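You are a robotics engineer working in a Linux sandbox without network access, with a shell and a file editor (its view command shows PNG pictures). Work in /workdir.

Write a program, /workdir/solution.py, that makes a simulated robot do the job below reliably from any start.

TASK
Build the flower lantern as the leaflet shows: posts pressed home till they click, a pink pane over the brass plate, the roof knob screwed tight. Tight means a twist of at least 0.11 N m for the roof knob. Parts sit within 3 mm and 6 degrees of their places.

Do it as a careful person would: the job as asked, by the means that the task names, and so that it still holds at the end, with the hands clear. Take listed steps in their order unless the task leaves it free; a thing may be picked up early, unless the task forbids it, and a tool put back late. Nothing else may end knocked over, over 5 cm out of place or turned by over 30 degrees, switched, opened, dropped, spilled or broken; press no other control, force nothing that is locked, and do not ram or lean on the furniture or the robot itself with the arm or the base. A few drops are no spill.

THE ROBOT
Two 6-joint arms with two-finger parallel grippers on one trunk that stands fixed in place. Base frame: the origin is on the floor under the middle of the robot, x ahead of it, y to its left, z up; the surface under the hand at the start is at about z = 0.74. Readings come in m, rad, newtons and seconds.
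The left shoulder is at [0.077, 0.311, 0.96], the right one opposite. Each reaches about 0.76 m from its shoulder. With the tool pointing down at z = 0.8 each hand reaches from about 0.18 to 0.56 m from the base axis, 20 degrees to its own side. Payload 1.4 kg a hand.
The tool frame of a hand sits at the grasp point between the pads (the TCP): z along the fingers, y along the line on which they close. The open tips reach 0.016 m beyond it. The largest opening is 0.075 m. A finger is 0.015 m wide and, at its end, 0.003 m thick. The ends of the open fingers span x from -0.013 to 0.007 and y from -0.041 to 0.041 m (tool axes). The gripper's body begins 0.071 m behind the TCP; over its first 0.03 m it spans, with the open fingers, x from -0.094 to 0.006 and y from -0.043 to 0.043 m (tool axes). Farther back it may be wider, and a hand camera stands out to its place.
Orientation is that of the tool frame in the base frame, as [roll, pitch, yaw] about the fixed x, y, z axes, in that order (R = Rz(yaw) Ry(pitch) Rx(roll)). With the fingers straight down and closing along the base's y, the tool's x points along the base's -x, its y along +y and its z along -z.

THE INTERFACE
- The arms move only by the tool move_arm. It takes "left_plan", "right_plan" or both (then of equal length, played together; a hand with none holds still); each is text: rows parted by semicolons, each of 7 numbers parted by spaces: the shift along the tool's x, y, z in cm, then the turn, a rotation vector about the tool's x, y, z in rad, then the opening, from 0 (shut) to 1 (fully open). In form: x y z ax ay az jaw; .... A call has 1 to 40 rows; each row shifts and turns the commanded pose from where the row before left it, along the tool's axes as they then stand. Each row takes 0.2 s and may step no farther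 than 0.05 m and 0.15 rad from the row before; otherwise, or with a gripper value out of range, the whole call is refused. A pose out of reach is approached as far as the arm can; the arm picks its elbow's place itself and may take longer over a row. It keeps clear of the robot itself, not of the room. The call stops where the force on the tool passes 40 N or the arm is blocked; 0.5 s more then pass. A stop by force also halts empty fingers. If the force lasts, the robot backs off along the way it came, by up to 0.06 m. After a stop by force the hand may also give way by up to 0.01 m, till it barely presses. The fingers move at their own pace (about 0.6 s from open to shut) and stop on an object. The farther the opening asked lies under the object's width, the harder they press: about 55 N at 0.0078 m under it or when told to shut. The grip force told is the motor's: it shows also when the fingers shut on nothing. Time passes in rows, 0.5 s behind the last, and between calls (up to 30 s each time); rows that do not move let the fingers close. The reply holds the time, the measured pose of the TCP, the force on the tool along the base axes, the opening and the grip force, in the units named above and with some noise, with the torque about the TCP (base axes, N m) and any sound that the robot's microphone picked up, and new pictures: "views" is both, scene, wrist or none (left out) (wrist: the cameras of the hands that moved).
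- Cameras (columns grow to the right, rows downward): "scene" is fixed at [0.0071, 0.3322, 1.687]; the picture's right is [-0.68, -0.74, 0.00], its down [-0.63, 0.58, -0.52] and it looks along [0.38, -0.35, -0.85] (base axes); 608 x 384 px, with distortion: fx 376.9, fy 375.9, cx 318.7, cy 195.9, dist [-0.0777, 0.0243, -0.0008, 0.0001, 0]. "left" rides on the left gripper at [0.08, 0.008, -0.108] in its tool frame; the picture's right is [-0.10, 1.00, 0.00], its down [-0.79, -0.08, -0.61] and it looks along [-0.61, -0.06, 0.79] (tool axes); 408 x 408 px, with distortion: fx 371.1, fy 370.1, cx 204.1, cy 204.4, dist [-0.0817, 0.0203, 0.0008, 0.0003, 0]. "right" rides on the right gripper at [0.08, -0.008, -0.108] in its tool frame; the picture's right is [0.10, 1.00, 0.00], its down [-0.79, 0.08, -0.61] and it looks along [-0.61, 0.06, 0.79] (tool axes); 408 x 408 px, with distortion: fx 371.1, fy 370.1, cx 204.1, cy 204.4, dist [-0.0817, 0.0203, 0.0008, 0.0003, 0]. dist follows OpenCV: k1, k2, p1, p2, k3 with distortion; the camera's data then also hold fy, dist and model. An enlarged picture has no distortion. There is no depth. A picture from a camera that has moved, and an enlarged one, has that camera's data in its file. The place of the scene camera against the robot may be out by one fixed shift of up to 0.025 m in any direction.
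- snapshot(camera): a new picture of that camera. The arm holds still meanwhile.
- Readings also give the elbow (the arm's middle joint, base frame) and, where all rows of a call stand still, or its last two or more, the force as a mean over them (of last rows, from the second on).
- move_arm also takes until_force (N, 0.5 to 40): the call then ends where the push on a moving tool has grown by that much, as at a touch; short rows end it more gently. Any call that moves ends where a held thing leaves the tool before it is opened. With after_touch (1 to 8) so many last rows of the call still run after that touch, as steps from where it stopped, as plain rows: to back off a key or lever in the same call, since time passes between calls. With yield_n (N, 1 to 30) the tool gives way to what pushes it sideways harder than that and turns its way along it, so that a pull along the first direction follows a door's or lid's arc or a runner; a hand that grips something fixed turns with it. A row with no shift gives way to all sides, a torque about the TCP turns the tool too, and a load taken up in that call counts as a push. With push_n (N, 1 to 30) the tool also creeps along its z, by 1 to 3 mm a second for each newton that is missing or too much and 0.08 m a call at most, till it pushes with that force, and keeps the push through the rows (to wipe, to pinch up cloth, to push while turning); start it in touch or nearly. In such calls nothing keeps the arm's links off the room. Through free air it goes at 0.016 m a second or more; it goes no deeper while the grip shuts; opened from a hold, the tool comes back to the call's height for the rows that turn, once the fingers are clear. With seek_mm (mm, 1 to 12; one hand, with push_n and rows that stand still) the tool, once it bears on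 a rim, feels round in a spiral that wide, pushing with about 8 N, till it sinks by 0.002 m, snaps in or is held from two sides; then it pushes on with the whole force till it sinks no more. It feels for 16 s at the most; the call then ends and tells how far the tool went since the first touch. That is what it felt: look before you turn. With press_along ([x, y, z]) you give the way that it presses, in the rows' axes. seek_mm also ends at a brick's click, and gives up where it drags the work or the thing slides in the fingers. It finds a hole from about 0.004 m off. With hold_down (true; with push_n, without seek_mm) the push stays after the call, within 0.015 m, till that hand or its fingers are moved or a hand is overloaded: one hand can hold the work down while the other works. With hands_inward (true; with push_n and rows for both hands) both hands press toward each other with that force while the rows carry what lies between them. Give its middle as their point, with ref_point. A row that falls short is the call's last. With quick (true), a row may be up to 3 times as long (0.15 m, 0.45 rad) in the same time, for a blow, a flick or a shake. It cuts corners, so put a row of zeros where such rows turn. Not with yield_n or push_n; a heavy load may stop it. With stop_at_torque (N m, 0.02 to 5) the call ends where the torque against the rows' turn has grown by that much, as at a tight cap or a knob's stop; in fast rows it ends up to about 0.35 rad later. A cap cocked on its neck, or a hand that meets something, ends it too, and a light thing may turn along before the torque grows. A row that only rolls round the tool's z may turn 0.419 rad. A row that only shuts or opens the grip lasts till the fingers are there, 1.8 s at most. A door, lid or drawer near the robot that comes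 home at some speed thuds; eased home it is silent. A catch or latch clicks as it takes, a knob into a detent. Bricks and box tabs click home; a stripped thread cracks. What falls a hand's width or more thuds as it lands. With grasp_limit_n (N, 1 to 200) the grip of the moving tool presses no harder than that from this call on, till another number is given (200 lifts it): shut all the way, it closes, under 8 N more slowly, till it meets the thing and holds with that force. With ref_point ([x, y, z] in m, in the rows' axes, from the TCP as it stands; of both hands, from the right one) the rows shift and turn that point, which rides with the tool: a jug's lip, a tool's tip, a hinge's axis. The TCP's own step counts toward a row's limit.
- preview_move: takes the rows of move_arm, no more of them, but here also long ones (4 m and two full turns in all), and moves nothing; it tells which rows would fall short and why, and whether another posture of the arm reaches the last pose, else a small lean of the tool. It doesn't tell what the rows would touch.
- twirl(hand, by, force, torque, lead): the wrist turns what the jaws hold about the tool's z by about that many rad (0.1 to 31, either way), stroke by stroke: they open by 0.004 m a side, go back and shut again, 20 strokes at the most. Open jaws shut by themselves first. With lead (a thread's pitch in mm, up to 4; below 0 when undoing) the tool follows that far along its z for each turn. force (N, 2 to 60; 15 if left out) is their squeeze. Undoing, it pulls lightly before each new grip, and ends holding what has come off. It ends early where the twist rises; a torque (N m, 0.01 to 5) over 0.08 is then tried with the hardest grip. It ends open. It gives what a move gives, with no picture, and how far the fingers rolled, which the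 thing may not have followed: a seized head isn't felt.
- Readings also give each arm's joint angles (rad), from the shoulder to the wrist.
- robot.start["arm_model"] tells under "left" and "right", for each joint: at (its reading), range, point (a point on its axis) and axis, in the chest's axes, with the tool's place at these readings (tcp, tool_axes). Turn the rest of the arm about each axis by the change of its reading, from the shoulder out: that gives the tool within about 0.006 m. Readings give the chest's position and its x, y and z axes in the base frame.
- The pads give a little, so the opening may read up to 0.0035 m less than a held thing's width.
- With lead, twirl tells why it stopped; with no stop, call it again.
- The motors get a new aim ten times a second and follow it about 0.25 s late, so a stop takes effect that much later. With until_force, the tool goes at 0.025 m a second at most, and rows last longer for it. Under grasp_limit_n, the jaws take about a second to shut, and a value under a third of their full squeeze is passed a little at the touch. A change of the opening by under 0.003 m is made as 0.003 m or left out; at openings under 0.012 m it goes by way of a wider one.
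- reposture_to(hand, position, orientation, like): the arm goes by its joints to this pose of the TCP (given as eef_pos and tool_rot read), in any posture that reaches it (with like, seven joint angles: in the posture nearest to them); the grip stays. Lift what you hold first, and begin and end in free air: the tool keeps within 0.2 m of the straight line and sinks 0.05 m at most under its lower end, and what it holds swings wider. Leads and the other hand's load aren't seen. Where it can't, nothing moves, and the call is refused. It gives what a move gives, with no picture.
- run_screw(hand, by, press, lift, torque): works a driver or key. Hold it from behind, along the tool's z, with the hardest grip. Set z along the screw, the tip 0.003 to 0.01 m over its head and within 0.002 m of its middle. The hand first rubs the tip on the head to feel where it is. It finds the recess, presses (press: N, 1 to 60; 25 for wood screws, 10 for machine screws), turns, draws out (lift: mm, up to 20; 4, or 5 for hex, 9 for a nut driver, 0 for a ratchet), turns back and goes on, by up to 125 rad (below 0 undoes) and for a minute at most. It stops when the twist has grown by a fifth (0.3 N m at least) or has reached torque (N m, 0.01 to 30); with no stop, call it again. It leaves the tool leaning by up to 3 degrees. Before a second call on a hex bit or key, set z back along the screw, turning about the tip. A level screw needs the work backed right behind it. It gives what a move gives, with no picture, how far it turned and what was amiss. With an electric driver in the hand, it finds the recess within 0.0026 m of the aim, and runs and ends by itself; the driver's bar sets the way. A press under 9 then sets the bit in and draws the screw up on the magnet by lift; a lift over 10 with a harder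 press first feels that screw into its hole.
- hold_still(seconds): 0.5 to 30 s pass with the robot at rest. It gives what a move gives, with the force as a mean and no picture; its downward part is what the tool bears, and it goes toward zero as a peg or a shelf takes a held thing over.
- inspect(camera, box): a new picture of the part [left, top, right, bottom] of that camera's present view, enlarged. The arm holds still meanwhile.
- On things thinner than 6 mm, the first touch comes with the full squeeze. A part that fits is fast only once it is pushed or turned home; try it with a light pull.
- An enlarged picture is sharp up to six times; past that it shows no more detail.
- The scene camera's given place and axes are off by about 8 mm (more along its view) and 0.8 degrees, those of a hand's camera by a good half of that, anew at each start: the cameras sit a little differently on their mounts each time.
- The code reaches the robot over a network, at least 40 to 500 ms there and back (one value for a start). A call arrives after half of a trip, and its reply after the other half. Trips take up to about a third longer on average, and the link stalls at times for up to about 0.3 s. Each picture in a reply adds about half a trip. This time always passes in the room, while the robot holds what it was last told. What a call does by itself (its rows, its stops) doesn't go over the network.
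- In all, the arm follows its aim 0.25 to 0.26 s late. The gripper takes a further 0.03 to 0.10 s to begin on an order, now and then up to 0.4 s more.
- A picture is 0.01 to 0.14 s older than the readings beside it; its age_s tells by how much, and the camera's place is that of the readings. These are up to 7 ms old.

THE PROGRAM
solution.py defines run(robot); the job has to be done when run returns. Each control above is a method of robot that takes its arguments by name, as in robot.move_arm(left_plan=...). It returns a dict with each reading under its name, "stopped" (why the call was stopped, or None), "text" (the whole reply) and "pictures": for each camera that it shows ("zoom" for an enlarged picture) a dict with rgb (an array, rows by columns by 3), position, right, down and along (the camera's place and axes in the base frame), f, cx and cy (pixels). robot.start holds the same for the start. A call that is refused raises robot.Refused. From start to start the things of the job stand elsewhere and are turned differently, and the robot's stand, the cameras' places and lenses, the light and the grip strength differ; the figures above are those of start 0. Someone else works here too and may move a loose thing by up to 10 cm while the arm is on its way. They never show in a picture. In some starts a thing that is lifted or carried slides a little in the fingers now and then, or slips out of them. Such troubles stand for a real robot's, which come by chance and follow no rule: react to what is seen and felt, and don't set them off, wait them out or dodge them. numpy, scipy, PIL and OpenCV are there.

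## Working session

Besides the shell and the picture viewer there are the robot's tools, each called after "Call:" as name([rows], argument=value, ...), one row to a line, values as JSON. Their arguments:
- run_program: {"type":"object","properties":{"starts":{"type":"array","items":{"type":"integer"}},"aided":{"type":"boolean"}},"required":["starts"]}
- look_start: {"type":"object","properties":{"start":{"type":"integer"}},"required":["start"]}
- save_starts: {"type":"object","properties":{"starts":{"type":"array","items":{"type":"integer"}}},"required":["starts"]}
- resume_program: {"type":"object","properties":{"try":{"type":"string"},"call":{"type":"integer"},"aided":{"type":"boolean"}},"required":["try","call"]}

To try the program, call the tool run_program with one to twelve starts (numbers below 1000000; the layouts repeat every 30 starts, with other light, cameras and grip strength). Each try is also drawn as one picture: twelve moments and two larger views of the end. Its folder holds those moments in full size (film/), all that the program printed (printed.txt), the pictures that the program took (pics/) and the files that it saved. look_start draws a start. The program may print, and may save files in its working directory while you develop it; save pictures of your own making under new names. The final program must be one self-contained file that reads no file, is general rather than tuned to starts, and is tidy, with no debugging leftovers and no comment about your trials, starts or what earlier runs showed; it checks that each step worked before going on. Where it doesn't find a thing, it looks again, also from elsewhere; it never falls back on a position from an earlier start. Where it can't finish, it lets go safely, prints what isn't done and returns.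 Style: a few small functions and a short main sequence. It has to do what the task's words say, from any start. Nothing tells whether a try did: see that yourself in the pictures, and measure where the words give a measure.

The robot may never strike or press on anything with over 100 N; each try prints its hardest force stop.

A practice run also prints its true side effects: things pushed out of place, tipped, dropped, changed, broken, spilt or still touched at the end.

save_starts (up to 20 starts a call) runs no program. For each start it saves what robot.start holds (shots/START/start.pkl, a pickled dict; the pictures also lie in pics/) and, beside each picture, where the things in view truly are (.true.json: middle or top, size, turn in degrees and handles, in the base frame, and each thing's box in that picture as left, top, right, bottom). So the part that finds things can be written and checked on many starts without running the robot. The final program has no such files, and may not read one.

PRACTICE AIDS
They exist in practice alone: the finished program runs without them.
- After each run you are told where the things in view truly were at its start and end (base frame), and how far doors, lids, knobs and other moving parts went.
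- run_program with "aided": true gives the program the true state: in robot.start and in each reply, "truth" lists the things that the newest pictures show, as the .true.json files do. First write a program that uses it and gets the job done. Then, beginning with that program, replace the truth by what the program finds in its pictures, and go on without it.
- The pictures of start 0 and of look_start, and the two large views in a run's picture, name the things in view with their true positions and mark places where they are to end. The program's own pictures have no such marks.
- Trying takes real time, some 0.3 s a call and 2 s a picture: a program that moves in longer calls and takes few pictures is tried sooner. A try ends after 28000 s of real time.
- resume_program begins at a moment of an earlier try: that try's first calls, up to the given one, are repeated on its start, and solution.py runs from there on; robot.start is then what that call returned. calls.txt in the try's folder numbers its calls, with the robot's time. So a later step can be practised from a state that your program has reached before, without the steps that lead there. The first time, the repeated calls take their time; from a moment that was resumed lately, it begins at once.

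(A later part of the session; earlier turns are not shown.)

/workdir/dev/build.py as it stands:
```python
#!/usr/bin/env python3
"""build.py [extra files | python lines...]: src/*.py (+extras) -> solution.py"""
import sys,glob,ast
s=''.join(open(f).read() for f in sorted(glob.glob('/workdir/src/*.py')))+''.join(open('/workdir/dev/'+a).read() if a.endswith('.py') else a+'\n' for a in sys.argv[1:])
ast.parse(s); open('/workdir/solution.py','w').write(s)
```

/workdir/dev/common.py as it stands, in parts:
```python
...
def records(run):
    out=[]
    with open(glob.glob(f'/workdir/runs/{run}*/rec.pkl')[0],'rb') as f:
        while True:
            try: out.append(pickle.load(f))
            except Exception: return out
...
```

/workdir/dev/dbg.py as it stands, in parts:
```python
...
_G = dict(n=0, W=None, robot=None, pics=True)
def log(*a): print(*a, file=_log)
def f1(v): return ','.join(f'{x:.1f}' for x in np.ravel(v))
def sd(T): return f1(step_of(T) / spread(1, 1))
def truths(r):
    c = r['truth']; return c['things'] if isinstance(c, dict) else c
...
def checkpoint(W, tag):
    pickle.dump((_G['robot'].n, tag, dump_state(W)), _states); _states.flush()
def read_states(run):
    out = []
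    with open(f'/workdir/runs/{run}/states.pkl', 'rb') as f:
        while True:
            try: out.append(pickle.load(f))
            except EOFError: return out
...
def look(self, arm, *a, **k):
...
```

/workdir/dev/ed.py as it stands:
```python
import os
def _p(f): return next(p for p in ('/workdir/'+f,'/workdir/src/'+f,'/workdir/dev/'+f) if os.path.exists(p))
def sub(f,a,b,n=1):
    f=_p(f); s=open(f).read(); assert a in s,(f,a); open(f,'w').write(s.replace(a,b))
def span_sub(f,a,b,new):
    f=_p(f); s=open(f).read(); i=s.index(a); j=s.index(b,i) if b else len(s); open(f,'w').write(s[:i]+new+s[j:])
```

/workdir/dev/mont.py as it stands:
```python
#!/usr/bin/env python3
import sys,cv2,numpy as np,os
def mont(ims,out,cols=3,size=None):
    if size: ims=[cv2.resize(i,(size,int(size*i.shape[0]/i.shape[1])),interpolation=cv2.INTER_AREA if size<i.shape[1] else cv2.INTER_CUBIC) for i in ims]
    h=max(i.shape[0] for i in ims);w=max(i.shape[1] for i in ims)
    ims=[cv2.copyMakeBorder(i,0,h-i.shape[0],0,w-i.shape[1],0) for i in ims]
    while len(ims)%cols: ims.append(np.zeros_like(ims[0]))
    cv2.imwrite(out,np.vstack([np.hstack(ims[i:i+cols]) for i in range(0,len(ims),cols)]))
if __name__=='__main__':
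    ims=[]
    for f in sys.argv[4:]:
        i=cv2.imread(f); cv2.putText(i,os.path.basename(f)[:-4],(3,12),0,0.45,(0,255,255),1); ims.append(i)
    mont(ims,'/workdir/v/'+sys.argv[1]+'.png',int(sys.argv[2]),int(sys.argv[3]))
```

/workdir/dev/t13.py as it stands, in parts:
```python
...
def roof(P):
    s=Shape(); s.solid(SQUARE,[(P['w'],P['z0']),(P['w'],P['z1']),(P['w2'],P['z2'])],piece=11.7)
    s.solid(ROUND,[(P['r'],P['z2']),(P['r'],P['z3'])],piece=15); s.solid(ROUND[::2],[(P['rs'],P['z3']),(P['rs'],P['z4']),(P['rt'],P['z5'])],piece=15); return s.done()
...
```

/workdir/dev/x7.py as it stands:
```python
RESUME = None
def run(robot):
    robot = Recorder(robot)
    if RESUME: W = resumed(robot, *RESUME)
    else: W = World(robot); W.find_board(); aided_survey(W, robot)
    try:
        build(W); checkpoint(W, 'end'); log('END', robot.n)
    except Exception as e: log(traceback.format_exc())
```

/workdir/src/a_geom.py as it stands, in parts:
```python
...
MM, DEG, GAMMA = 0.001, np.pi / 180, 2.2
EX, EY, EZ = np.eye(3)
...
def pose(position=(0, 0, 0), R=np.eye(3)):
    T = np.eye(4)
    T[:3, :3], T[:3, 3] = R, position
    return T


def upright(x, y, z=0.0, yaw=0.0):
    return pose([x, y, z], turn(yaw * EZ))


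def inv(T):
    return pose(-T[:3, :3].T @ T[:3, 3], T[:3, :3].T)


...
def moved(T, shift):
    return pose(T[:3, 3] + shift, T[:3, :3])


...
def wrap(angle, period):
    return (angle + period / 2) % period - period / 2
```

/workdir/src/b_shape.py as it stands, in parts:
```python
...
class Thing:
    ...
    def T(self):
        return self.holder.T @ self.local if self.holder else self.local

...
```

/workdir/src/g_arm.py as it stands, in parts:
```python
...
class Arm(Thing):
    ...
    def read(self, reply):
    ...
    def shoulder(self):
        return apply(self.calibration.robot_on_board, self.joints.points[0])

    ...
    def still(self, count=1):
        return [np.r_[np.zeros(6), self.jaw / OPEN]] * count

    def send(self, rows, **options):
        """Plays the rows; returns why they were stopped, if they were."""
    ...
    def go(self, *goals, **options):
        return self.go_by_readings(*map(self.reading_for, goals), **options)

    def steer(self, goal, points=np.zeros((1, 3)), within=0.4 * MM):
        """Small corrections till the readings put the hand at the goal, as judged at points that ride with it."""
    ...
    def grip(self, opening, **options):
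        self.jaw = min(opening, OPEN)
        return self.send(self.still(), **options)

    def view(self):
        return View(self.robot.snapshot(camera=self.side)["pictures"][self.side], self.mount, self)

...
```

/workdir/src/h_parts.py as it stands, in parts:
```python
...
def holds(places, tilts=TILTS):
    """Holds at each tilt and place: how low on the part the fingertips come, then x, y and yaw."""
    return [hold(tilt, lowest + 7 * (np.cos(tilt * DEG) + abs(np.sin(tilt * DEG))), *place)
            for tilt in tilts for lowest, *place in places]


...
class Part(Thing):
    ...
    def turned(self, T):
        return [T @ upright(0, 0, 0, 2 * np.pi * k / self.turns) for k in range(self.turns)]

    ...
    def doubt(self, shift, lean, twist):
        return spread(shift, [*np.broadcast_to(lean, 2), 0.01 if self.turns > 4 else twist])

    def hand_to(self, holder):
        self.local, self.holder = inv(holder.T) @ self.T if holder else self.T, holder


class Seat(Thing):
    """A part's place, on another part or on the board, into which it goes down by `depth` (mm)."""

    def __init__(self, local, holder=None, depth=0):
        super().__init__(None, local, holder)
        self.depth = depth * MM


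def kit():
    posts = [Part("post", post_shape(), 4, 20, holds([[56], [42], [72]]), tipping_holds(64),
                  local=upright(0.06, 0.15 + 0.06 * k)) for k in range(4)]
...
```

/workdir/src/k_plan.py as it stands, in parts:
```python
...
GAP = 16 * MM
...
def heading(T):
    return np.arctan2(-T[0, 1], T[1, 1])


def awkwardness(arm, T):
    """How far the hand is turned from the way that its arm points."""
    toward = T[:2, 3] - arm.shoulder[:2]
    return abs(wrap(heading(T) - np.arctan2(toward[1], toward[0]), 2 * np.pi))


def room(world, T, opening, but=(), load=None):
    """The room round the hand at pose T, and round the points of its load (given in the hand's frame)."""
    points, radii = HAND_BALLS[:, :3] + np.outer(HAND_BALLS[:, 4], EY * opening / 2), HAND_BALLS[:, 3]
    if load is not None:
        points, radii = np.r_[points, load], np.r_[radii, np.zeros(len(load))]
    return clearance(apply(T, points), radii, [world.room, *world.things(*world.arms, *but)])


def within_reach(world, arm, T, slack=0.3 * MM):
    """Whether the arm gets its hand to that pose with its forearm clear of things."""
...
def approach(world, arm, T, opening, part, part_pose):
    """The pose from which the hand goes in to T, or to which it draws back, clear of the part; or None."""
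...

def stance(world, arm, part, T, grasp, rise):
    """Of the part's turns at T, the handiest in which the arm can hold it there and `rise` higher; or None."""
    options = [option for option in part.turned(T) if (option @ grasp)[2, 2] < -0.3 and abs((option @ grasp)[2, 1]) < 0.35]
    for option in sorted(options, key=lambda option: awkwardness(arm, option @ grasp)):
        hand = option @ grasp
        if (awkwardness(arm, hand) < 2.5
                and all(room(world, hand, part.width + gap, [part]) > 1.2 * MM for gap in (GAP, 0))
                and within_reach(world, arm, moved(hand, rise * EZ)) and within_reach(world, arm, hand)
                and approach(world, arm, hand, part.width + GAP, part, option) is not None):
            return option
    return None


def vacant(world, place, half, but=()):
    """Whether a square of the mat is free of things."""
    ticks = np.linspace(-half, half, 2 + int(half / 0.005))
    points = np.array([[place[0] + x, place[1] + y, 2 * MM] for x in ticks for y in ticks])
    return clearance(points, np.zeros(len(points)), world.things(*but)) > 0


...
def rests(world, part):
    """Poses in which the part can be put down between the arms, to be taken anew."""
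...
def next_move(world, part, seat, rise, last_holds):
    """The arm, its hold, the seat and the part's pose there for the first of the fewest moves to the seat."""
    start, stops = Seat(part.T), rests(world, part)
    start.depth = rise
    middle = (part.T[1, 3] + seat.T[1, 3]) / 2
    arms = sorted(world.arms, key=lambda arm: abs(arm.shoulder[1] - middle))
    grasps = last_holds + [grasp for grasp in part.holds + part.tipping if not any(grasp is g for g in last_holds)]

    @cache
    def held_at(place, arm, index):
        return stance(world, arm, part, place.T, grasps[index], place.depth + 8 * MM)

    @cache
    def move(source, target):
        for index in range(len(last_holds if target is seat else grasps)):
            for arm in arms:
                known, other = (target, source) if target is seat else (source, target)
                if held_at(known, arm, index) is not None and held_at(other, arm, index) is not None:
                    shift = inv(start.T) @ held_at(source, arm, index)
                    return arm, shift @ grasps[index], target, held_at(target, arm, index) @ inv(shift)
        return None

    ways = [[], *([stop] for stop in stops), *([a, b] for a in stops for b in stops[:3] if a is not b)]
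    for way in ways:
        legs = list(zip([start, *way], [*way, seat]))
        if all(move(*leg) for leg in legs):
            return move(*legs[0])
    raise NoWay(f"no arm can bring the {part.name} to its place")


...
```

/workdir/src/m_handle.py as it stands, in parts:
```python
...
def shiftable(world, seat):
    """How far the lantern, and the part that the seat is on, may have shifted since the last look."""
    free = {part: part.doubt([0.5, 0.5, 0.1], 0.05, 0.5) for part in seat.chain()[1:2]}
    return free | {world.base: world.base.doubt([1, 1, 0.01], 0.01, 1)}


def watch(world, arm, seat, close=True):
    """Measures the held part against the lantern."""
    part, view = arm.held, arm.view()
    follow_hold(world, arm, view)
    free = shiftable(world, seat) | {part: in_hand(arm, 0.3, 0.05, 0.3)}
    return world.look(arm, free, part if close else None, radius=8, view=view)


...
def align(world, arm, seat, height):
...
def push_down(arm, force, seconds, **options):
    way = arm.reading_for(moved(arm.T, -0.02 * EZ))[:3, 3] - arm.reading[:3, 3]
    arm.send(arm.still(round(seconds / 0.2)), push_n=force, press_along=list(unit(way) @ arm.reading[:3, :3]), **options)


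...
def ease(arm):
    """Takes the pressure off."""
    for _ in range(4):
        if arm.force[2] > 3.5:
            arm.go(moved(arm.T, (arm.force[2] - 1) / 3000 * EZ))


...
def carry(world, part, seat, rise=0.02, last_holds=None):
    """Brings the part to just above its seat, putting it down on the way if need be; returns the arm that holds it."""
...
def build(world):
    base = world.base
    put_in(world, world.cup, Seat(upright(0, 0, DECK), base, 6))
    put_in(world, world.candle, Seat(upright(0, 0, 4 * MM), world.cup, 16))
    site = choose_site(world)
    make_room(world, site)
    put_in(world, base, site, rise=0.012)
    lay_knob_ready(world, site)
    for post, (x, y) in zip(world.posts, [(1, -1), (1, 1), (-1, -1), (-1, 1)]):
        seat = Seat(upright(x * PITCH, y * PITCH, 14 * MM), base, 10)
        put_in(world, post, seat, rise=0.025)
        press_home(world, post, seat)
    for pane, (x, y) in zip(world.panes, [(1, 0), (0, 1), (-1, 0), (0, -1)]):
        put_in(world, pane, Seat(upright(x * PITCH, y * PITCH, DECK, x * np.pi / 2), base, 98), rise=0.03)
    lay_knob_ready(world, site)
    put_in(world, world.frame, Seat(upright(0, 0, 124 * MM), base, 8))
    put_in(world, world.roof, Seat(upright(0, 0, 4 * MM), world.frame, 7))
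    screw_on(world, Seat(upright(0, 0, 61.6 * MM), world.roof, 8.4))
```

```bash
cd /workdir/dev; cat > x12.py <<'EOF'
def tr(tag):
    r = _G['robot'].r.snapshot(camera='scene') if False else _G['robot'].lastpic
    log('   T', tag, *[f"{t['name'].split()[-1]} {t['centre']} y{t['yaw']:.0f} t{t['tilt']}" for t in truths(r) if t['name'].split()[-1] in ('knob', 'roof', 'base')])
def screw_on(world, seat):
    knob, grasp = world.knob, holds([[12]], [0])
    arm = carry(world, knob, seat, last_holds=grasp)
    align(world, arm, seat, seat.depth + 2.5 * MM)
    push_down(arm, 4, 1.6)
    watch(world, arm, seat); tr('caught')
    toward = seat.T[:2, 3] - arm.shoulder[:2]
    def on_knob(h): return upright(*knob.T[:3, 3], h) @ grasp[0]
    hs = [h for h in np.arctan2(toward[1], toward[0]) + np.arange(100, -101, -10) * DEG if within_reach(world, arm, on_knob(h))]
    log('headings', f1(np.array(hs) / DEG), 'now', heading(arm.T) / DEG)
    tight = 0
    for k in range(16):
        checkpoint(world, 'stroke')
        h0 = heading(arm.T); centre = pose(knob.T[:3, 3]); start = arm.T
        goals = [centre @ upright(0, 0, 0, h - h0) @ inv(centre) @ start for h in hs if h < h0 - 0.05]
        why = arm.go(*goals, push_n=4, stop_at_torque=0.2)
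        log('stroke', k, why, 'turned', f1((h0 - heading(arm.T)) / DEG), 'F', f1(arm.force), 'M', arm.reply['right_moment'], 'off', f1((arm.T[:3, 3] - start[:3, 3]) / MM), arm.opening, arm.reply['right_finger_force'])
        ease(arm)
        arm.held = None; knob.hand_to(world.roof)
        knob.local = upright(0, 0, knob.local[2, 3])
        arm.grip(knob.width + GAP)
        h0 = heading(arm.T)
        arm.go(*[on_knob(h) for h in hs[::-1] if h > h0 + 0.05] or [on_knob(hs[0])])
        world.look(arm, shiftable(world, seat) | {world.base: world.base.doubt([1, 1, .01], .01, 3), knob: knob.doubt([.1, .1, 1], .01, 0)}); tr(k)
        log('   knob gap', f1((knob.local[2, 3] - seat.local[2, 3]) / MM), 'base', sd(world.base.T))
        tight += bool(why)
        if tight == 2: break
        arm.steer(on_knob(hs[0]), within=0.6 * MM)
        arm.grip(0, grasp_limit_n=25)
        knob.hand_to(arm); arm.held = knob
    arm.go(approach(world, arm, arm.T, arm.jaw, knob, knob.T), stride=0.012)
EOF
python3 - <<'EOF'
import pickle
exec(open('/workdir/dev/common.py').read())
print([(n,t) for n,t,s in read_states('030_start23') if 500<n<545])
EOF
./build.py dbg.py tr.py x7.py x12.py "RESUME=('030_start23',504)"
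```

```text
[(503, 'look'), (504, 'roof'), (506, 'look'), (510, 'look'), (514, 'look'), (518, 'look'), (521, 'look'), (526, 'look'), (528, 'look'), (532, 'look'), (536, 'look'), (540, 'look'), (543, 'look')]
```

```bash
cd /workdir/dev; ./build.py dbg.py tr.py x7.py x12.py "RESUME=('025_start23',461)"
```

```text
(no output)
```

Call:
resume_program(try="025_start23", call=461, aided=true)

```text
start 23: the program ran to its end; ended at 1079 s after 217 calls; force stops 0; side effects: none; picture: runs/031_start23/film.png
truly, at the start (base frame, m): candle cup middle [0.399, 0.12, 0.758], turned -45.0 degrees; battery candle middle [0.464, 0.259, 0.778], turned -24.0 degrees; flower pane middle [0.536, -0.252, 0.797], turned 0.0 degrees; flower pane middle [0.536, -0.312, 0.797], turned 0.0 degrees; flower pane middle [0.536, -0.432, 0.797], turned 0.0 degrees; flower pane middle [0.536, -0.372, 0.797], turned 0.0 degrees; top frame middle [0.327, 0.248, 0.753], turned 6.0 degrees; lantern roof middle [0.327, -0.411, 0.783], turned -171.0 degrees; lantern post middle [0.553, 0.23, 0.807], turned -90.0 degrees; lantern post middle [0.553, 0.17, 0.807], turned -90.0 degrees; lantern post middle [0.553, 0.11, 0.807], turned -90.0 degrees; lantern post middle [0.553, 0.05, 0.807], turned -90.0 degrees; roof knob middle [0.312, -0.294, 0.762], turned 111.0 degrees; lantern base middle [0.493, -0.1, 0.763], turned -90.0 degrees; work board middle [0.448, -0.1, 0.753], turned -90.0 degrees
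truly, at the end (base frame, m): flower pane middle [0.414, -0.164, 0.821], turned 90.0 degrees; flower pane middle [0.37, -0.208, 0.821], turned 0.0 degrees; flower pane middle [0.324, -0.163, 0.821], turned 91.0 degrees; top frame middle [0.369, -0.164, 0.878], turned 90.0 degrees; lantern roof middle [0.369, -0.165, 0.911], turned 179.0 degrees; lantern post middle [0.324, -0.119, 0.821], turned -179.0 degrees; lantern post middle [0.324, -0.209, 0.821], turned -179.0 degrees; lantern post middle [0.414, -0.209, 0.821], turned -90.0 degrees; roof knob middle [0.369, -0.165, 0.952], turned 68.0 degrees; lantern base middle [0.369, -0.164, 0.763], turned -90.0 degrees; work board middle [0.448, -0.1, 0.753], turned -90.0 degrees; lantern leaflet middle [0.766, -0.167, 0.873], turned -86.0 degrees
```

```bash
cd /workdir/dev; ./lg 031 'FINAL roof' 120 220
```

```text
  FINAL roof 0,-.5,0,0,0,0
  chose right  tilt 0 0,0,28.0 headings -.2,-74.5
  n0546 pick r board 136/138  -.2,-.2,0,-.1,0,.3
  settled knob .62 0,-.1,0,0,0,0
  n0550 pick r board 98/98  -.2,1.0,.1,0,0,-.3 | knob 14/24 .9,-1.2,0,.1,.2,0
  picked .0262 -.3,-.1,-.7,-.4,.1,-.3
  n0554 watch r board 192/193  -.1,.3,-.3,-.1,-.2,0 | roof 111/141 0,.1,0,0,0,0 | base 0/0 .1,-.3,0,0,0,.1 | knob 21/24 0,0,0,0,0,0
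  n0559 watch r board 182/190  -.2,-.1,.1,0,-.1,0 | roof 140/193 0,0,0,0,0,0 | base 0/0 -.1,0,0,0,0,0 | knob 39/48 0,0,.1,0,0,0
  n0562 watch r board 190/197  .3,0,-.2,0,0,-.1 | roof 134/193 0,0,0,0,0,0 | base 0/0 .1,-.1,0,0,0,0 | knob 39/48 0,0,.1,0,0,0
  aligned .3,.2,11.9,.1,-.3,0 -3.6,-.2,-.9
  pushed 4 .5,1.0,6.6,.4,-.5,0 -3.2,.3,.5
  n0565 watch r board 181/191  -.2,.1,-.3,0,0,.1 | roof 137/186 0,-.1,0,0,0,0 | base 0/0 -.1,.3,0,0,0,0 | knob 38/48 0,0,0,0,0,0
   T caught roof [.37, -.164, .911] y-179 t0 knob [.37, -.164, .958] y60 t0 base [.37, -.164, .763] y-90 t0
headings 122.9,112.9,102.9,92.9,82.9,72.9,62.9,52.9,42.9,32.9,22.9,12.9,2.9,-7.1,-17.1,-27.1,-37.1,-47.1,-57.1,-67.1,-77.1 now -74.61963141744764
stroke 0 None turned 0 F 5.4,1.0,8.4 M [-.21, .18, -.02] off -.3,.3,-.4 .0262 50.6
  n0571 screw_on r board 107/114  -.1,-.2,.4,.1,-.2,.1 | roof 111/140 0,-.3,0,0,0,-.2 | base 6/6 .1,-.1,0,0,0,.2 | knob 37/38 0,0,-.6,0,0,0
   T 0 roof [.37, -.164, .911] y-179 t0 knob [.37, -.164, .958] y60 t0 base [.37, -.164, .763] y-90 t0
   knob gap 6.2 base -122.1,-64.7,0,0,0,.7
stroke 1 None turned 199.3 F 2.8,1.5,5.6 M [-.1, .02, .06] off -.4,-1.1,-8.0 .0265 25.2
  n0581 screw_on r board 96/101  .4,-.1,.4,0,-.1,.1 | roof 111/141 0,-.2,0,0,0,-.2 | base 6/6 0,0,0,0,0,-2.3 | knob 9/30 0,0,.2,0,0,0
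   T 1 roof [.37, -.163, .911] y178 t0 knob [.37, -.163, .958] y-142 t0 base [.37, -.163, .763] y-90 t0
   knob gap -1.4 base -122.1,-64.7,0,0,0,-1.6
stroke 2 None turned 199.1 F 3.8,1.2,5.4 M [-.12, .04, .06] off -.9,.2,-1.6 .0265 24.0
  n0591 screw_on r board 98/102  .4,-.3,.1,.1,-.1,.2 | roof 108/141 -.1,-.3,0,0,0,-.2 | base 6/6 .3,0,0,0,0,.6 | knob 9/30 0,0,.1,0,0,0
   T 2 roof [.37, -.163, .911] y179 t0 knob [.37, -.163, .957] y20 t0 base [.37, -.164, .763] y-90 t0
   knob gap -2.6 base -121.9,-64.8,0,0,0,-1.0
stroke 3 None turned 199.8 F 5.3,1.5,7.2 M [-.18, .22, .05] off -.2,-.8,-1.4 .0269 25.1
  n0600 screw_on r board 92/96  .1,-.1,.3,0,-.1,.1 | roof 109/142 0,0,0,0,0,0 | base 6/6 -.2,-.3,0,0,0,-.2 | knob 6/30 0,0,0,0,0,0
   T 3 roof [.37, -.163, .911] y178 t0 knob [.37, -.163, .957] y-179 t0 base [.37, -.164, .763] y-90 t0
   knob gap -3.8 base -122.0,-65.0,0,0,0,-1.2
stroke 4 None turned 199.4 F 2.5,1.0,8.4 M [-.21, .02, .06] off .1,-.5,-1.1 .0269 24.8
  n0611 screw_on r board 97/101  0,-.2,.2,0,-.1,0 | roof 112/143 .1,-.1,0,0,0,-.1 | base 7/7 -.3,-.6,0,0,0,-.1 | knob 9/30 0,0,.4,0,0,0
   T 4 roof [.369, -.164, .911] y178 t0 knob [.369, -.164, .956] y-17 t0 base [.37, -.164, .763] y-90 t0
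   knob gap -4.2 base -122.3,-65.6,0,0,0,-1.3
stroke 5 None turned 199.9 F 4.2,1.1,5.1 M [-.15, .2, .05] off -.7,.2,-1.0 .0269 25.2
  n0621 screw_on r board 94/97  .2,0,.4,0,0,.1 | roof 109/144 0,.3,0,0,0,.4 | base 7/7 -.1,.4,0,0,0,-.3 | knob 11/30 0,0,.1,0,0,0
   T 5 roof [.369, -.164, .911] y178 t0 knob [.369, -.164, .955] y143 t0 base [.37, -.164, .763] y-90 t0
   knob gap -4.7 base -122.4,-65.2,0,0,0,-1.6
stroke 6 None turned 199.4 F 4.6,1.4,6.9 M [-.17, .24, .07] off -.8,.5,-1.2 .0269 25.1
  n0630 screw_on r board 93/97  .4,-.2,.3,0,-.1,.1 | roof 109/142 0,-.2,0,0,0,-.2 | base 6/6 0,-.3,0,0,0,.2 | knob 8/30 0,0,.1,0,0,0
   T 6 roof [.369, -.164, .911] y178 t0 knob [.369, -.164, .955] y-56 t0 base [.369, -.164, .763] y-90 t0
   knob gap -5.2 base -122.4,-65.5,0,0,0,-1.4
stroke 7 None turned 199.3 F 4.8,.6,7.0 M [-.18, .21, .06] off -1.3,.4,-2.2 .0269 24.9
  n0638 screw_on r board 94/98  -.1,-.2,.2,0,0,.1 | roof 116/141 0,.5,0,0,0,.5 | base 6/6 -.1,.1,0,0,0,2.7 | knob 9/30 0,0,-.4,0,0,0
   T 7 roof [.369, -.164, .911] y-179 t0 knob [.369, -.164, .954] y106 t0 base [.369, -.164, .763] y-90 t0
   knob gap -7.8 base -122.5,-65.4,0,0,0,1.3
stroke 8 None turned 199.4 F 5.0,.5,6.4 M [-.09, 0, .04] off -.2,-.5,-1.5 .0269 24.0
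  n0648 screw_on r board 88/89  .4,-.1,.2,.1,-.1,.2 | roof 113/140 0,.1,0,0,0,0 | base 6/6 -.1,0,0,0,0,-.4 | knob 11/30 0,0,.4,0,0,0
   T 8 roof [.369, -.164, .911] y-179 t0 knob [.369, -.164, .954] y-93 t0 base [.369, -.164, .763] y-90 t0
   knob gap -8.6 base -122.6,-65.4,0,0,0,.9
stroke 9 None turned 198.6 F 4.2,1.1,7.0 M [-.14, .09, .04] off -.6,.3,-1.3 .0269 25.0
  n0656 screw_on r board 89/90  0,0,.1,0,0,0 | roof 114/140 0,-.1,0,0,0,-.1 | base 6/6 -.2,-.1,0,0,0,-.2 | knob 10/30 0,0,-1.0,0,0,0
   T 9 roof [.369, -.164, .911] y-179 t0 knob [.369, -.164, .953] y69 t0 base [.369, -.164, .763] y-90 t0
   knob gap -10.7 base -122.7,-65.5,0,0,0,.7
stroke 10 None turned 199.0 F 3.0,.5,6.0 M [-.15, .08, .09] off -.4,-.5,-1.4 .0269 25.2
  n0664 screw_on r board 89/89  .2,-.2,.1,0,-.1,.1 | roof 112/142 -.1,-.1,0,0,0,-.1 | base 6/6 .2,-.4,0,0,0,-1.1 | knob 14/30 0,0,0,0,0,0
   T 10 roof [.369, -.165, .911] y179 t0 knob [.369, -.165, .953] y-129 t0 base [.369, -.164, .763] y-90 t0
   knob gap -11.7 base -122.5,-65.9,0,0,0,-.5
    c667 move_arm {'push_n': 4, 'stop_at_torque': .2} stopped in row 3 (right hand): the torque grew by the amount asked; the commanded pose is now the measured one
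stroke 11 stopped in row 3 (right hand): the torque grew by the amount asked; the commanded pose is now the measured one turned 7.9 F 3.1,2.5,2.1 M [.06, -.04, -.05] off .9,-.7,-.3 .0269 25.7
  n0669 screw_on r board 88/88  -.1,0,.2,0,-.1,0 | roof 110/141 -.1,-.2,0,0,0,-.1 | base 6/6 .2,-.1,0,0,0,.2 | knob 15/30 0,0,.1,0,0,0
   T 11 roof [.369, -.164, .911] y179 t0 knob [.369, -.164, .953] y-137 t0 base [.369, -.164, .763] y-90 t0
   knob gap -11.9 base -122.3,-66.0,0,0,0,-.3
    c674 move_arm {'push_n': 4, 'stop_at_torque': .2} stopped in row 32 (right hand): the torque grew by the amount asked; the commanded pose is now the measured one
stroke 12 stopped in row 32 (right hand): the torque grew by the amount asked; the commanded pose is now the measured one turned 156.3 F -2.7,-1.1,-1.4 M [-.07, -.04, 0] off -.3,-1.8,.2 .0269 24.3
  n0676 screw_on r board 90/90  .4,-.1,.2,0,0,.1 | roof 117/142 0,-.1,0,0,0,-.1 | base 7/7 -.2,-.2,0,0,0,-.2 | knob 16/30 0,0,-.1,0,0,0
   T 12 roof [.369, -.165, .911] y179 t0 knob [.369, -.165, .952] y68 t0 base [.369, -.164, .763] y-90 t0
   knob gap -11.8 base -122.4,-66.1,0,0,0,-.5
END 678
```

```bash
cd /workdir/dev; python3 - <<'EOF'
exec(open('/workdir/dev/common.py').read())
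rec=records('031')
print(len(rec))
for i in (667,674,675): print(i, rec[i][0], {k:v for k,v in rec[i][2].items() if k in('heard','stopped','right_moment','right_wrist_force','right_joint angles')})
r=[r for r in rec if r[2].get('truth')][-1][2]['truth']
print(type(r), r.keys() if isinstance(r,dict) else '')
c=r['things'] if isinstance(r,dict) else r
print([t for t in c if 'knob' in t['name']])
EOF
ls ../runs/031_start23 | grep -v '^n0'; python3 mont.py a 3 408 ../runs/031_start23/n0571a.jpg ../runs/031_start23/n0581a.jpg ../runs/031_start23/n0676a.jpg
```

```text
679
667 move_arm {'stopped': 'stopped in row 3 (right hand): the torque grew by the amount asked; the commanded pose is now the measured one', 'right_wrist_force': [3.1, 2.5, 2.1], 'right_moment': [0.06, -0.04, -0.05], 'right_joint angles': [0.51, 0.318, 0.0, 1.578, 1.311, 1.55, -1.487]}
674 move_arm {'stopped': 'stopped in row 32 (right hand): the torque grew by the amount asked; the commanded pose is now the measured one', 'right_wrist_force': [-2.7, -1.1, -1.4], 'right_moment': [-0.07, -0.04, 0.0], 'right_joint angles': [0.29, 0.405, 0.0, 1.449, 1.34, 1.543, 0.862]}
675 move_arm {'stopped': None, 'right_wrist_force': [0.3, 0.9, 0.4], 'right_moment': [-0.01, 0.0, -0.04], 'right_joint angles': [0.29, 0.405, 0.0, 1.449, 1.34, 1.543, 0.862]}
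<class 'list'> 
[{'name': 'roof knob', 'centre': [0.369, -0.165, 0.952], 'size': [0.028, 0.028, 0.028], 'yaw': 68.0, 'tilt': 0, 'foot_top_z': [0.938, 0.966]}]
calls.txt
film
film.png
log.txt
pics
printed.txt
rec.pkl
solution.py
states.pkl
```

View /workdir/v/a.png

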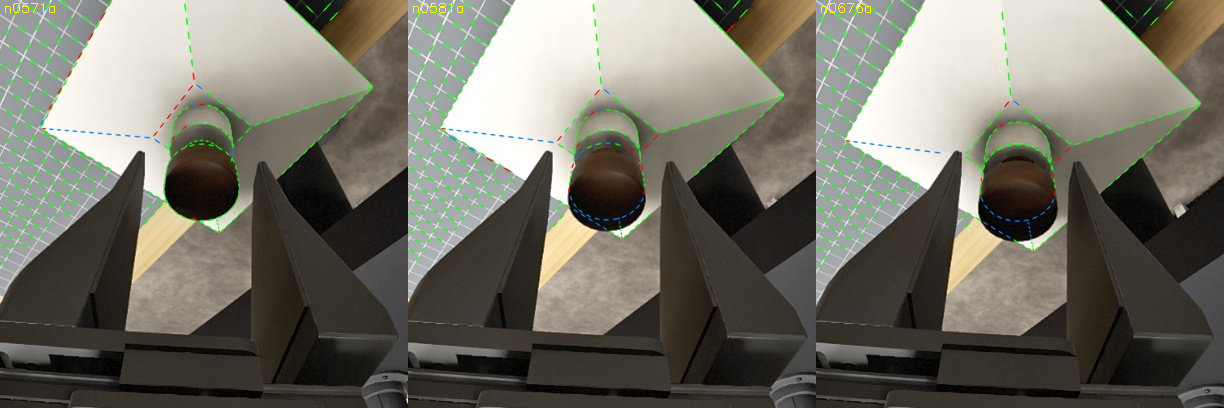

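```bash
cd /workdir/dev; python3 - <<'EOF'
from ed import *
sub('h_parts.py','''    """A part's place, on another part or on the board, into which it goes down by `depth` (mm)."""

    def __init__(self, local, holder=None, depth=0):
        super().__init__(None, local, holder)
        self.depth = depth * MM
''','''    """A part's place, on another part or on the board, into which it goes down by `depth` (mm).

    The hand should come to it turned by `swing` from the way that its arm points.
    """

    def __init__(self, local, holder=None, depth=0, swing=0):
        super().__init__(None, local, holder)
        self.depth, self.swing = depth * MM, swing
''')
span_sub('k_plan.py','def awkwardness','def room','''def bearing(arm, T):
    toward = T[:2, 3] - arm.shoulder[:2]
    return np.arctan2(toward[1], toward[0])


def swing_of(arm, T):
    """How far the hand is turned from the way that its arm points."""
    return wrap(heading(T) - bearing(arm, T), 2 * np.pi)


''')
span_sub('k_plan.py','def stance','def vacant','''def stance(world, arm, part, seat, grasp):
    """Of the part's turns on the seat, the handiest in which the arm can hold it there and lift it out; or None."""
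    options = [T for T in part.turned(seat.T) if (T @ grasp)[2, 2] < -0.3 and abs((T @ grasp)[2, 1]) < 0.35]
    for T in sorted(options, key=lambda T: abs(swing_of(arm, T @ grasp) - seat.swing)):
        hand = T @ grasp
        if (abs(swing_of(arm, hand)) < 2.5
                and all(room(world, hand, part.width + gap, [part]) > 1.2 * MM for gap in (GAP, 0))
                and all(within_reach(world, arm, moved(hand, rise * EZ)) for rise in (seat.depth + 8 * MM, 0))
                and approach(world, arm, hand, part.width + GAP, part, T) is not None):
            return T
    return None


''')
sub('k_plan.py','stance(world, arm, part, place.T, grasps[index], place.depth + 8 * MM)','stance(world, arm, part, place, grasps[index])')
sub('k_plan.py','''    start, stops = Seat(part.T), rests(world, part)
    start.depth = rise
''','''    start, stops = Seat(part.T, depth=rise / MM), rests(world, part)
''')
sub('m_handle.py','world.roof, 8.4))','world.roof, 8.4, swing=100 * DEG))')
EOF
cat > x12.py <<'EOF'
def tr(tag):
    r = _G['robot'].lastpic
    log('   T', tag, *[f"{t['name'].split()[-1]} {t['centre']} y{t['yaw']:.0f} t{t['tilt']}" for t in truths(r) if t['name'].split()[-1] in ('knob', 'roof', 'base')])
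def screw_on(world, seat):
    knob, grasp = world.knob, holds([[12]], [0])
    arm = carry(world, knob, seat, last_holds=grasp)
    align(world, arm, seat, seat.depth + 2.5 * MM)
    push_down(arm, 4, 1.6)
    watch(world, arm, seat); tr('caught')
    arm.held = None; knob.hand_to(world.roof); log('gap', sd(inv(seat.T) @ knob.T))
    knob.local = upright(0, 0, knob.local[2, 3])
    def on_knob(h): return upright(*knob.T[:3, 3], h) @ grasp[0]
    hs = [h for h in bearing(arm, seat.T) + np.arange(100, -101, -10) * DEG if within_reach(world, arm, on_knob(h))]
    log('headings', len(hs), 'now', heading(arm.T) / DEG)
    for k in range(16):
        checkpoint(world, 'stroke')
        h0 = heading(arm.T); centre = pose(knob.T[:3, 3]); start = arm.T
        goals = [centre @ upright(0, 0, (h - h0) / 2 / np.pi * MM, h - h0) @ inv(centre) @ start for h in hs if h < h0 - 0.05]
        why = arm.go(*goals, stop_at_torque=0.15)
        log('stroke', k, 'turned', f1((h0 - heading(arm.T)) / DEG), 'F', f1(arm.force), 'M', arm.reply['right_moment'], 'off', f1((arm.T[:3, 3] - start[:3, 3]) / MM), arm.opening, arm.reply['right_finger_force'])
        knob.local = moved(knob.local, (heading(arm.T) - h0) / 2 / np.pi * MM * EZ)
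        if why:
            checkpoint(world, 'seated')
            for i in range(16):
                arm.send([np.r_[0, 0, 0, 0, 0, 2 * DEG, 0]] + arm.still(3)); arm.view()
                log('  step', i, f1(heading(arm.T) / DEG), f1(arm.force), arm.reply['right_moment'], arm.reply.get('heard')); tr(i)
        ease(arm)
        arm.grip(knob.width + GAP)
        h0 = heading(arm.T)
        arm.go(*[on_knob(h) for h in hs[::-1] if h > h0 + 0.05] or [on_knob(hs[0])])
        world.look(arm, shiftable(world, seat) | {world.roof: world.roof.doubt([.5, .5, .1], .05, 2), knob: knob.doubt([.1, .1, .3], .01, 0)}); tr(k)
        log('   knob gap', f1((knob.local[2, 3] - seat.local[2, 3]) / MM), 'base', sd(world.base.T))
        if why: break
        arm.steer(on_knob(hs[0]), within=0.6 * MM)
        arm.grip(0, grasp_limit_n=30)
    arm.go(approach(world, arm, arm.T, arm.jaw, knob, knob.T), stride=0.012)
EOF
./build.py dbg.py tr.py x7.py x12.py "RESUME=('025_start23',461)"
```

```text
(no output)
```

Call:
resume_program(try="025_start23", call=461, aided=true)

```text
start 23: the program ran to its end; ended at 1067 s after 213 calls; force stops 0; side effects: none; picture: runs/032_start23/film.png
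truly, at the start (base frame, m): candle cup middle [0.399, 0.12, 0.758], turned -45.0 degrees; battery candle middle [0.464, 0.259, 0.778], turned -24.0 degrees; flower pane middle [0.536, -0.252, 0.797], turned 0.0 degrees; flower pane middle [0.536, -0.312, 0.797], turned 0.0 degrees; flower pane middle [0.536, -0.432, 0.797], turned 0.0 degrees; flower pane middle [0.536, -0.372, 0.797], turned 0.0 degrees; top frame middle [0.327, 0.248, 0.753], turned 6.0 degrees; lantern roof middle [0.327, -0.411, 0.783], turned -171.0 degrees; lantern post middle [0.553, 0.23, 0.807], turned -90.0 degrees; lantern post middle [0.553, 0.17, 0.807], turned -90.0 degrees; lantern post middle [0.553, 0.11, 0.807], turned -90.0 degrees; lantern post middle [0.553, 0.05, 0.807], turned -90.0 degrees; roof knob middle [0.312, -0.294, 0.762], turned 111.0 degrees; lantern base middle [0.493, -0.1, 0.763], turned -90.0 degrees; work board middle [0.448, -0.1, 0.753], turned -90.0 degrees
truly, at the end (base frame, m): flower pane middle [0.413, -0.169, 0.821], turned 84.0 degrees; flower pane middle [0.364, -0.209, 0.821], turned -6.0 degrees; flower pane middle [0.323, -0.16, 0.821], turned 84.0 degrees; top frame middle [0.368, -0.165, 0.878], turned 83.0 degrees; lantern roof middle [0.368, -0.165, 0.911], turned 172.0 degrees; lantern post middle [0.328, -0.115, 0.821], turned 175.0 degrees; lantern post middle [0.319, -0.205, 0.821], turned 175.0 degrees; lantern post middle [0.408, -0.214, 0.821], turned -96.0 degrees; roof knob middle [0.368, -0.165, 0.952], turned -112.0 degrees; lantern base middle [0.368, -0.165, 0.763], turned -96.0 degrees; work board middle [0.448, -0.1, 0.753], turned -90.0 degrees; lantern leaflet middle [0.766, -0.167, 0.873], turned -86.0 degrees
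```

```bash
cd /workdir/dev; ./lg 032 'FINAL roof' 150 200 | grep -v 'n0.*watch' | sed 's/ board [0-9]*.[0-9]* [^|]*|//; s/| base.*| knob/| knob/; s/roof \[[^]]*\]/roof/; s/base \[[^]]*\]/base/; s/ t0//g'
```

```text
  FINAL roof 0,-.6,0,0,0,-.2
  chose right  tilt 0 0,0,28.0 headings -.3,120.0
  n0536 pick r board 139/140  -.3,.3,-.3,0,-.1,0
  settled knob .69 0,0,0,0,0,0
  n0541 pick r knob 13/24 -.1,-.9,0,0,.1,0
  picked .0262 .2,0,0,-.1,-.1,-.1
  aligned 0,.1,10.6,-.3,.2,0 1.3,1.2,-.7
  pushed 4 .8,.1,6.6,-.2,.2,0 -1.5,.7,2.5
   T caught roof y-180 knob [.37, -.164, .958] y-104 base y-90
gap -.2,.2,6.6,-.4,.2,75.6
headings 21 now 120.79961604520189
stroke 0 turned 197.5 F 4.2,1.1,5.0 M [-.09, .09, .04] off -.8,.5,-.5 .0262 51.1
  n0563 screw_on r roof 111/141 .1,.1,0,0,0,-1.3 | knob 36/38 0,0,-.3,0,0,0
   T 0 roof y178 knob [.37, -.165, .958] y59 base y-90
   knob gap 5.8 base -122.4,-64.5,0,0,0,-.1
stroke 1 turned 199.3 F -1.3,0,-.3 M [.09, -.02, .07] off -.4,1.0,0 .0265 28.6
  n0571 screw_on r roof 116/142 0,-.2,0,0,0,-.9 | knob 36/38 0,0,-.1,0,0,0
   T 1 roof y177 knob [.37, -.164, .957] y-140 base y-90
   knob gap 5.2 base -122.3,-64.1,0,0,0,-.3
stroke 2 turned 199.4 F 3.5,.2,1.1 M [.05, .04, .03] off .4,-1.1,-.5 .0269 28.4
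  n0579 screw_on r roof 114/143 0,-.1,0,0,0,-.2 | knob 36/38 0,0,-.1,0,0,0
   T 2 roof y177 knob [.37, -.164, .957] y20 base y-90
   knob gap 4.5 base -122.2,-64.0,0,0,0,-.1
stroke 3 turned 199.0 F 4.8,.3,1.1 M [.02, .08, .06] off -.8,.5,-.9 .0265 28.1
  n0586 screw_on r roof 116/141 0,-.1,0,0,0,.2 | knob 36/38 0,0,-.1,0,0,0
   T 3 roof y178 knob [.37, -.164, .956] y-178 base y-90
   knob gap 3.9 base -122.2,-64.0,0,0,0,.1
stroke 4 turned 199.1 F 4.3,.8,3.4 M [-.14, .01, .05] off -.5,.2,-.3 .0265 28.0
  n0595 screw_on r roof 115/142 .1,0,0,0,0,.1 | knob 35/38 0,0,0,0,0,0
   T 4 roof y177 knob [.37, -.164, .955] y-16 base y-90
   knob gap 3.3 base -122.5,-64.0,0,0,0,-.1
stroke 5 turned 199.9 F -.7,.1,.3 M [.04, -.01, .09] off .2,.3,-.7 .0269 28.7
  n0604 screw_on r roof 114/140 0,-.1,0,0,0,-.1 | knob 36/38 0,0,0,0,0,0
   T 5 roof y177 knob [.37, -.164, .955] y144 base y-90
   knob gap 2.8 base -122.3,-64.0,0,0,0,-.1
stroke 6 turned 198.3 F 3.4,.6,1.3 M [.04, -.06, .08] off -.1,.9,-.7 .0265 29.0
  n0611 screw_on r roof 107/141 0,-.1,0,0,0,.2 | knob 36/38 0,0,-.1,0,0,0
   T 6 roof y178 knob [.37, -.163, .954] y-54 base y-90
   knob gap 2.1 base -122.2,-63.9,0,0,0,-.1
stroke 7 turned 199.1 F 2.3,.7,.4 M [-.09, .11, .09] off -.8,-.7,-.5 .0265 28.4
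  n0618 screw_on r roof 114/142 .1,0,0,0,0,-.3 | knob 34/38 0,0,0,0,0,0
   T 7 roof y177 knob [.37, -.164, .954] y107 base y-90
   knob gap 1.6 base -122.4,-64.2,0,0,0,0
stroke 8 turned 199.4 F 4.4,1.4,2.2 M [-.09, .13, .06] off -.7,.4,-.3 .0265 26.9
  n0626 screw_on r roof 119/143 0,0,0,0,0,.2 | knob 34/38 0,0,0,0,0,0
   T 8 roof y177 knob [.37, -.164, .953] y-92 base y-90
   knob gap 1.1 base -122.5,-64.1,0,0,0,-.2
stroke 9 turned 198.8 F 3.5,.8,.7 M [.05, -.04, .05] off -.7,1.5,-.7 .0265 26.5
  n0633 screw_on r roof 115/142 0,0,0,0,0,.1 | knob 36/38 0,0,0,0,0,0
   T 9 roof y177 knob [.37, -.164, .953] y70 base y-90
   knob gap .5 base -122.5,-64.2,0,0,0,-.3
    c638 move_arm {'stop_at_torque': .15} stopped in row 35 (right hand): the torque grew by the amount asked; the commanded pose is now the measured one
stroke 10 turned 169.9 F -2.7,-.2,.1 M [0, .07, -.02] off -.8,.2,-.5 .0265 30.0
  step 0 -48.1 4.4,2.5,3.0 [-.12, .09, .19] None
   T 0 roof y177 knob [.37, -.164, .952] y-101 base y-90
  step 1 -49.6 5.3,2.0,2.3 [-.13, .11, .23] None
   T 1 roof y177 knob [.37, -.164, .952] y-102 base y-90
  step 2 -51.7 5.2,2.3,1.7 [-.13, .09, .25] None
   T 2 roof y177 knob [.37, -.164, .952] y-104 base y-90
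  step 3 -53.7 5.3,2.1,2.2 [-.1, .11, .21] None
   T 3 roof y177 knob [.37, -.164, .952] y-106 base y-90
  step 4 -55.4 3.9,1.6,.6 [-.02, .02, .26] None
   T 4 roof y177 knob [.37, -.164, .952] y-107 base y-90
  step 5 -57.5 5.3,1.7,1.3 [-.1, .08, .28] None
   T 5 roof y177 knob [.37, -.164, .952] y-107 base y-90
  step 6 -59.5 4.0,1.5,.8 [.06, -.06, .29] None
   T 6 roof y177 knob [.37, -.164, .952] y-107 base y-90
  step 7 -61.1 4.3,1.3,1.2 [-.02, -.01, .28] None
   T 7 roof y177 knob [.37, -.164, .952] y-107 base y-90
  step 8 -63.1 5.1,1.9,.2 [-.01, .06, .32] None
   T 8 roof y177 knob [.37, -.164, .952] y-107 base y-90
  step 9 -64.9 4.7,.3,-.1 [.07, .04, .37] None
   T 9 roof y176 knob [.37, -.164, .952] y-108 base y-91
  step 10 -66.9 5.6,.6,1.2 [.02, .07, .36] None
   T 10 roof y175 knob [.369, -.164, .952] y-110 base y-93
  step 11 -68.5 5.2,1.8,-.2 [-.04, 0, .4] None
   T 11 roof y175 knob [.369, -.164, .952] y-110 base y-93
  step 12 -70.7 4.2,.9,-.4 [.05, -.05, .35] None
   T 12 roof y174 knob [.369, -.164, .952] y-111 base y-94
  step 13 -73.1 5.1,1.6,0 [.02, .08, .33] None
   T 13 roof y172 knob [.368, -.164, .952] y-113 base y-96
  step 14 -74.8 5.5,.9,.5 [-.01, .07, .38] None
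   T 14 roof y172 knob [.368, -.164, .952] y-113 base y-96
  step 15 -77.0 4.0,.3,.6 [.01, -.05, .27] None
   T 15 roof y172 knob [.368, -.164, .952] y-113 base y-96
  n0673 screw_on r roof 113/141 .2,.3,0,0,0,-4.1 | knob 36/38 0,0,0,0,0,0
   T 10 roof y172 knob [.368, -.165, .952] y-112 base y-96
   knob gap 0 base -123.5,-64.7,0,0,0,-1.8
Traceback (most recent call last):
ValueError: matmul: Input operand 1 does not have enough dimensions (has 0, gufunc core with signature (n?,k),(k,m?)->(n?,m?) requires 1)
```

```bash
cd /workdir/dev; ls ../shots/0 ../shots/0/pics; python3 - <<'EOF'
import cv2,glob,numpy as np
ims=[cv2.imread(glob.glob(f'/workdir/shots/{s}/pics/*scene.png')[0]) for s in (0,10,13,19)]
cv2.imwrite('/workdir/v/a.png',np.vstack([np.hstack(ims[:2]),np.hstack(ims[2:])]))
EOF
```

```text
../shots/0:
pics
start.pkl

../shots/0/pics:
000_left.json
000_left.png
000_left.true.json
000_right.json
000_right.png
000_right.true.json
000_scene.json
000_scene.png
000_scene.true.json
```

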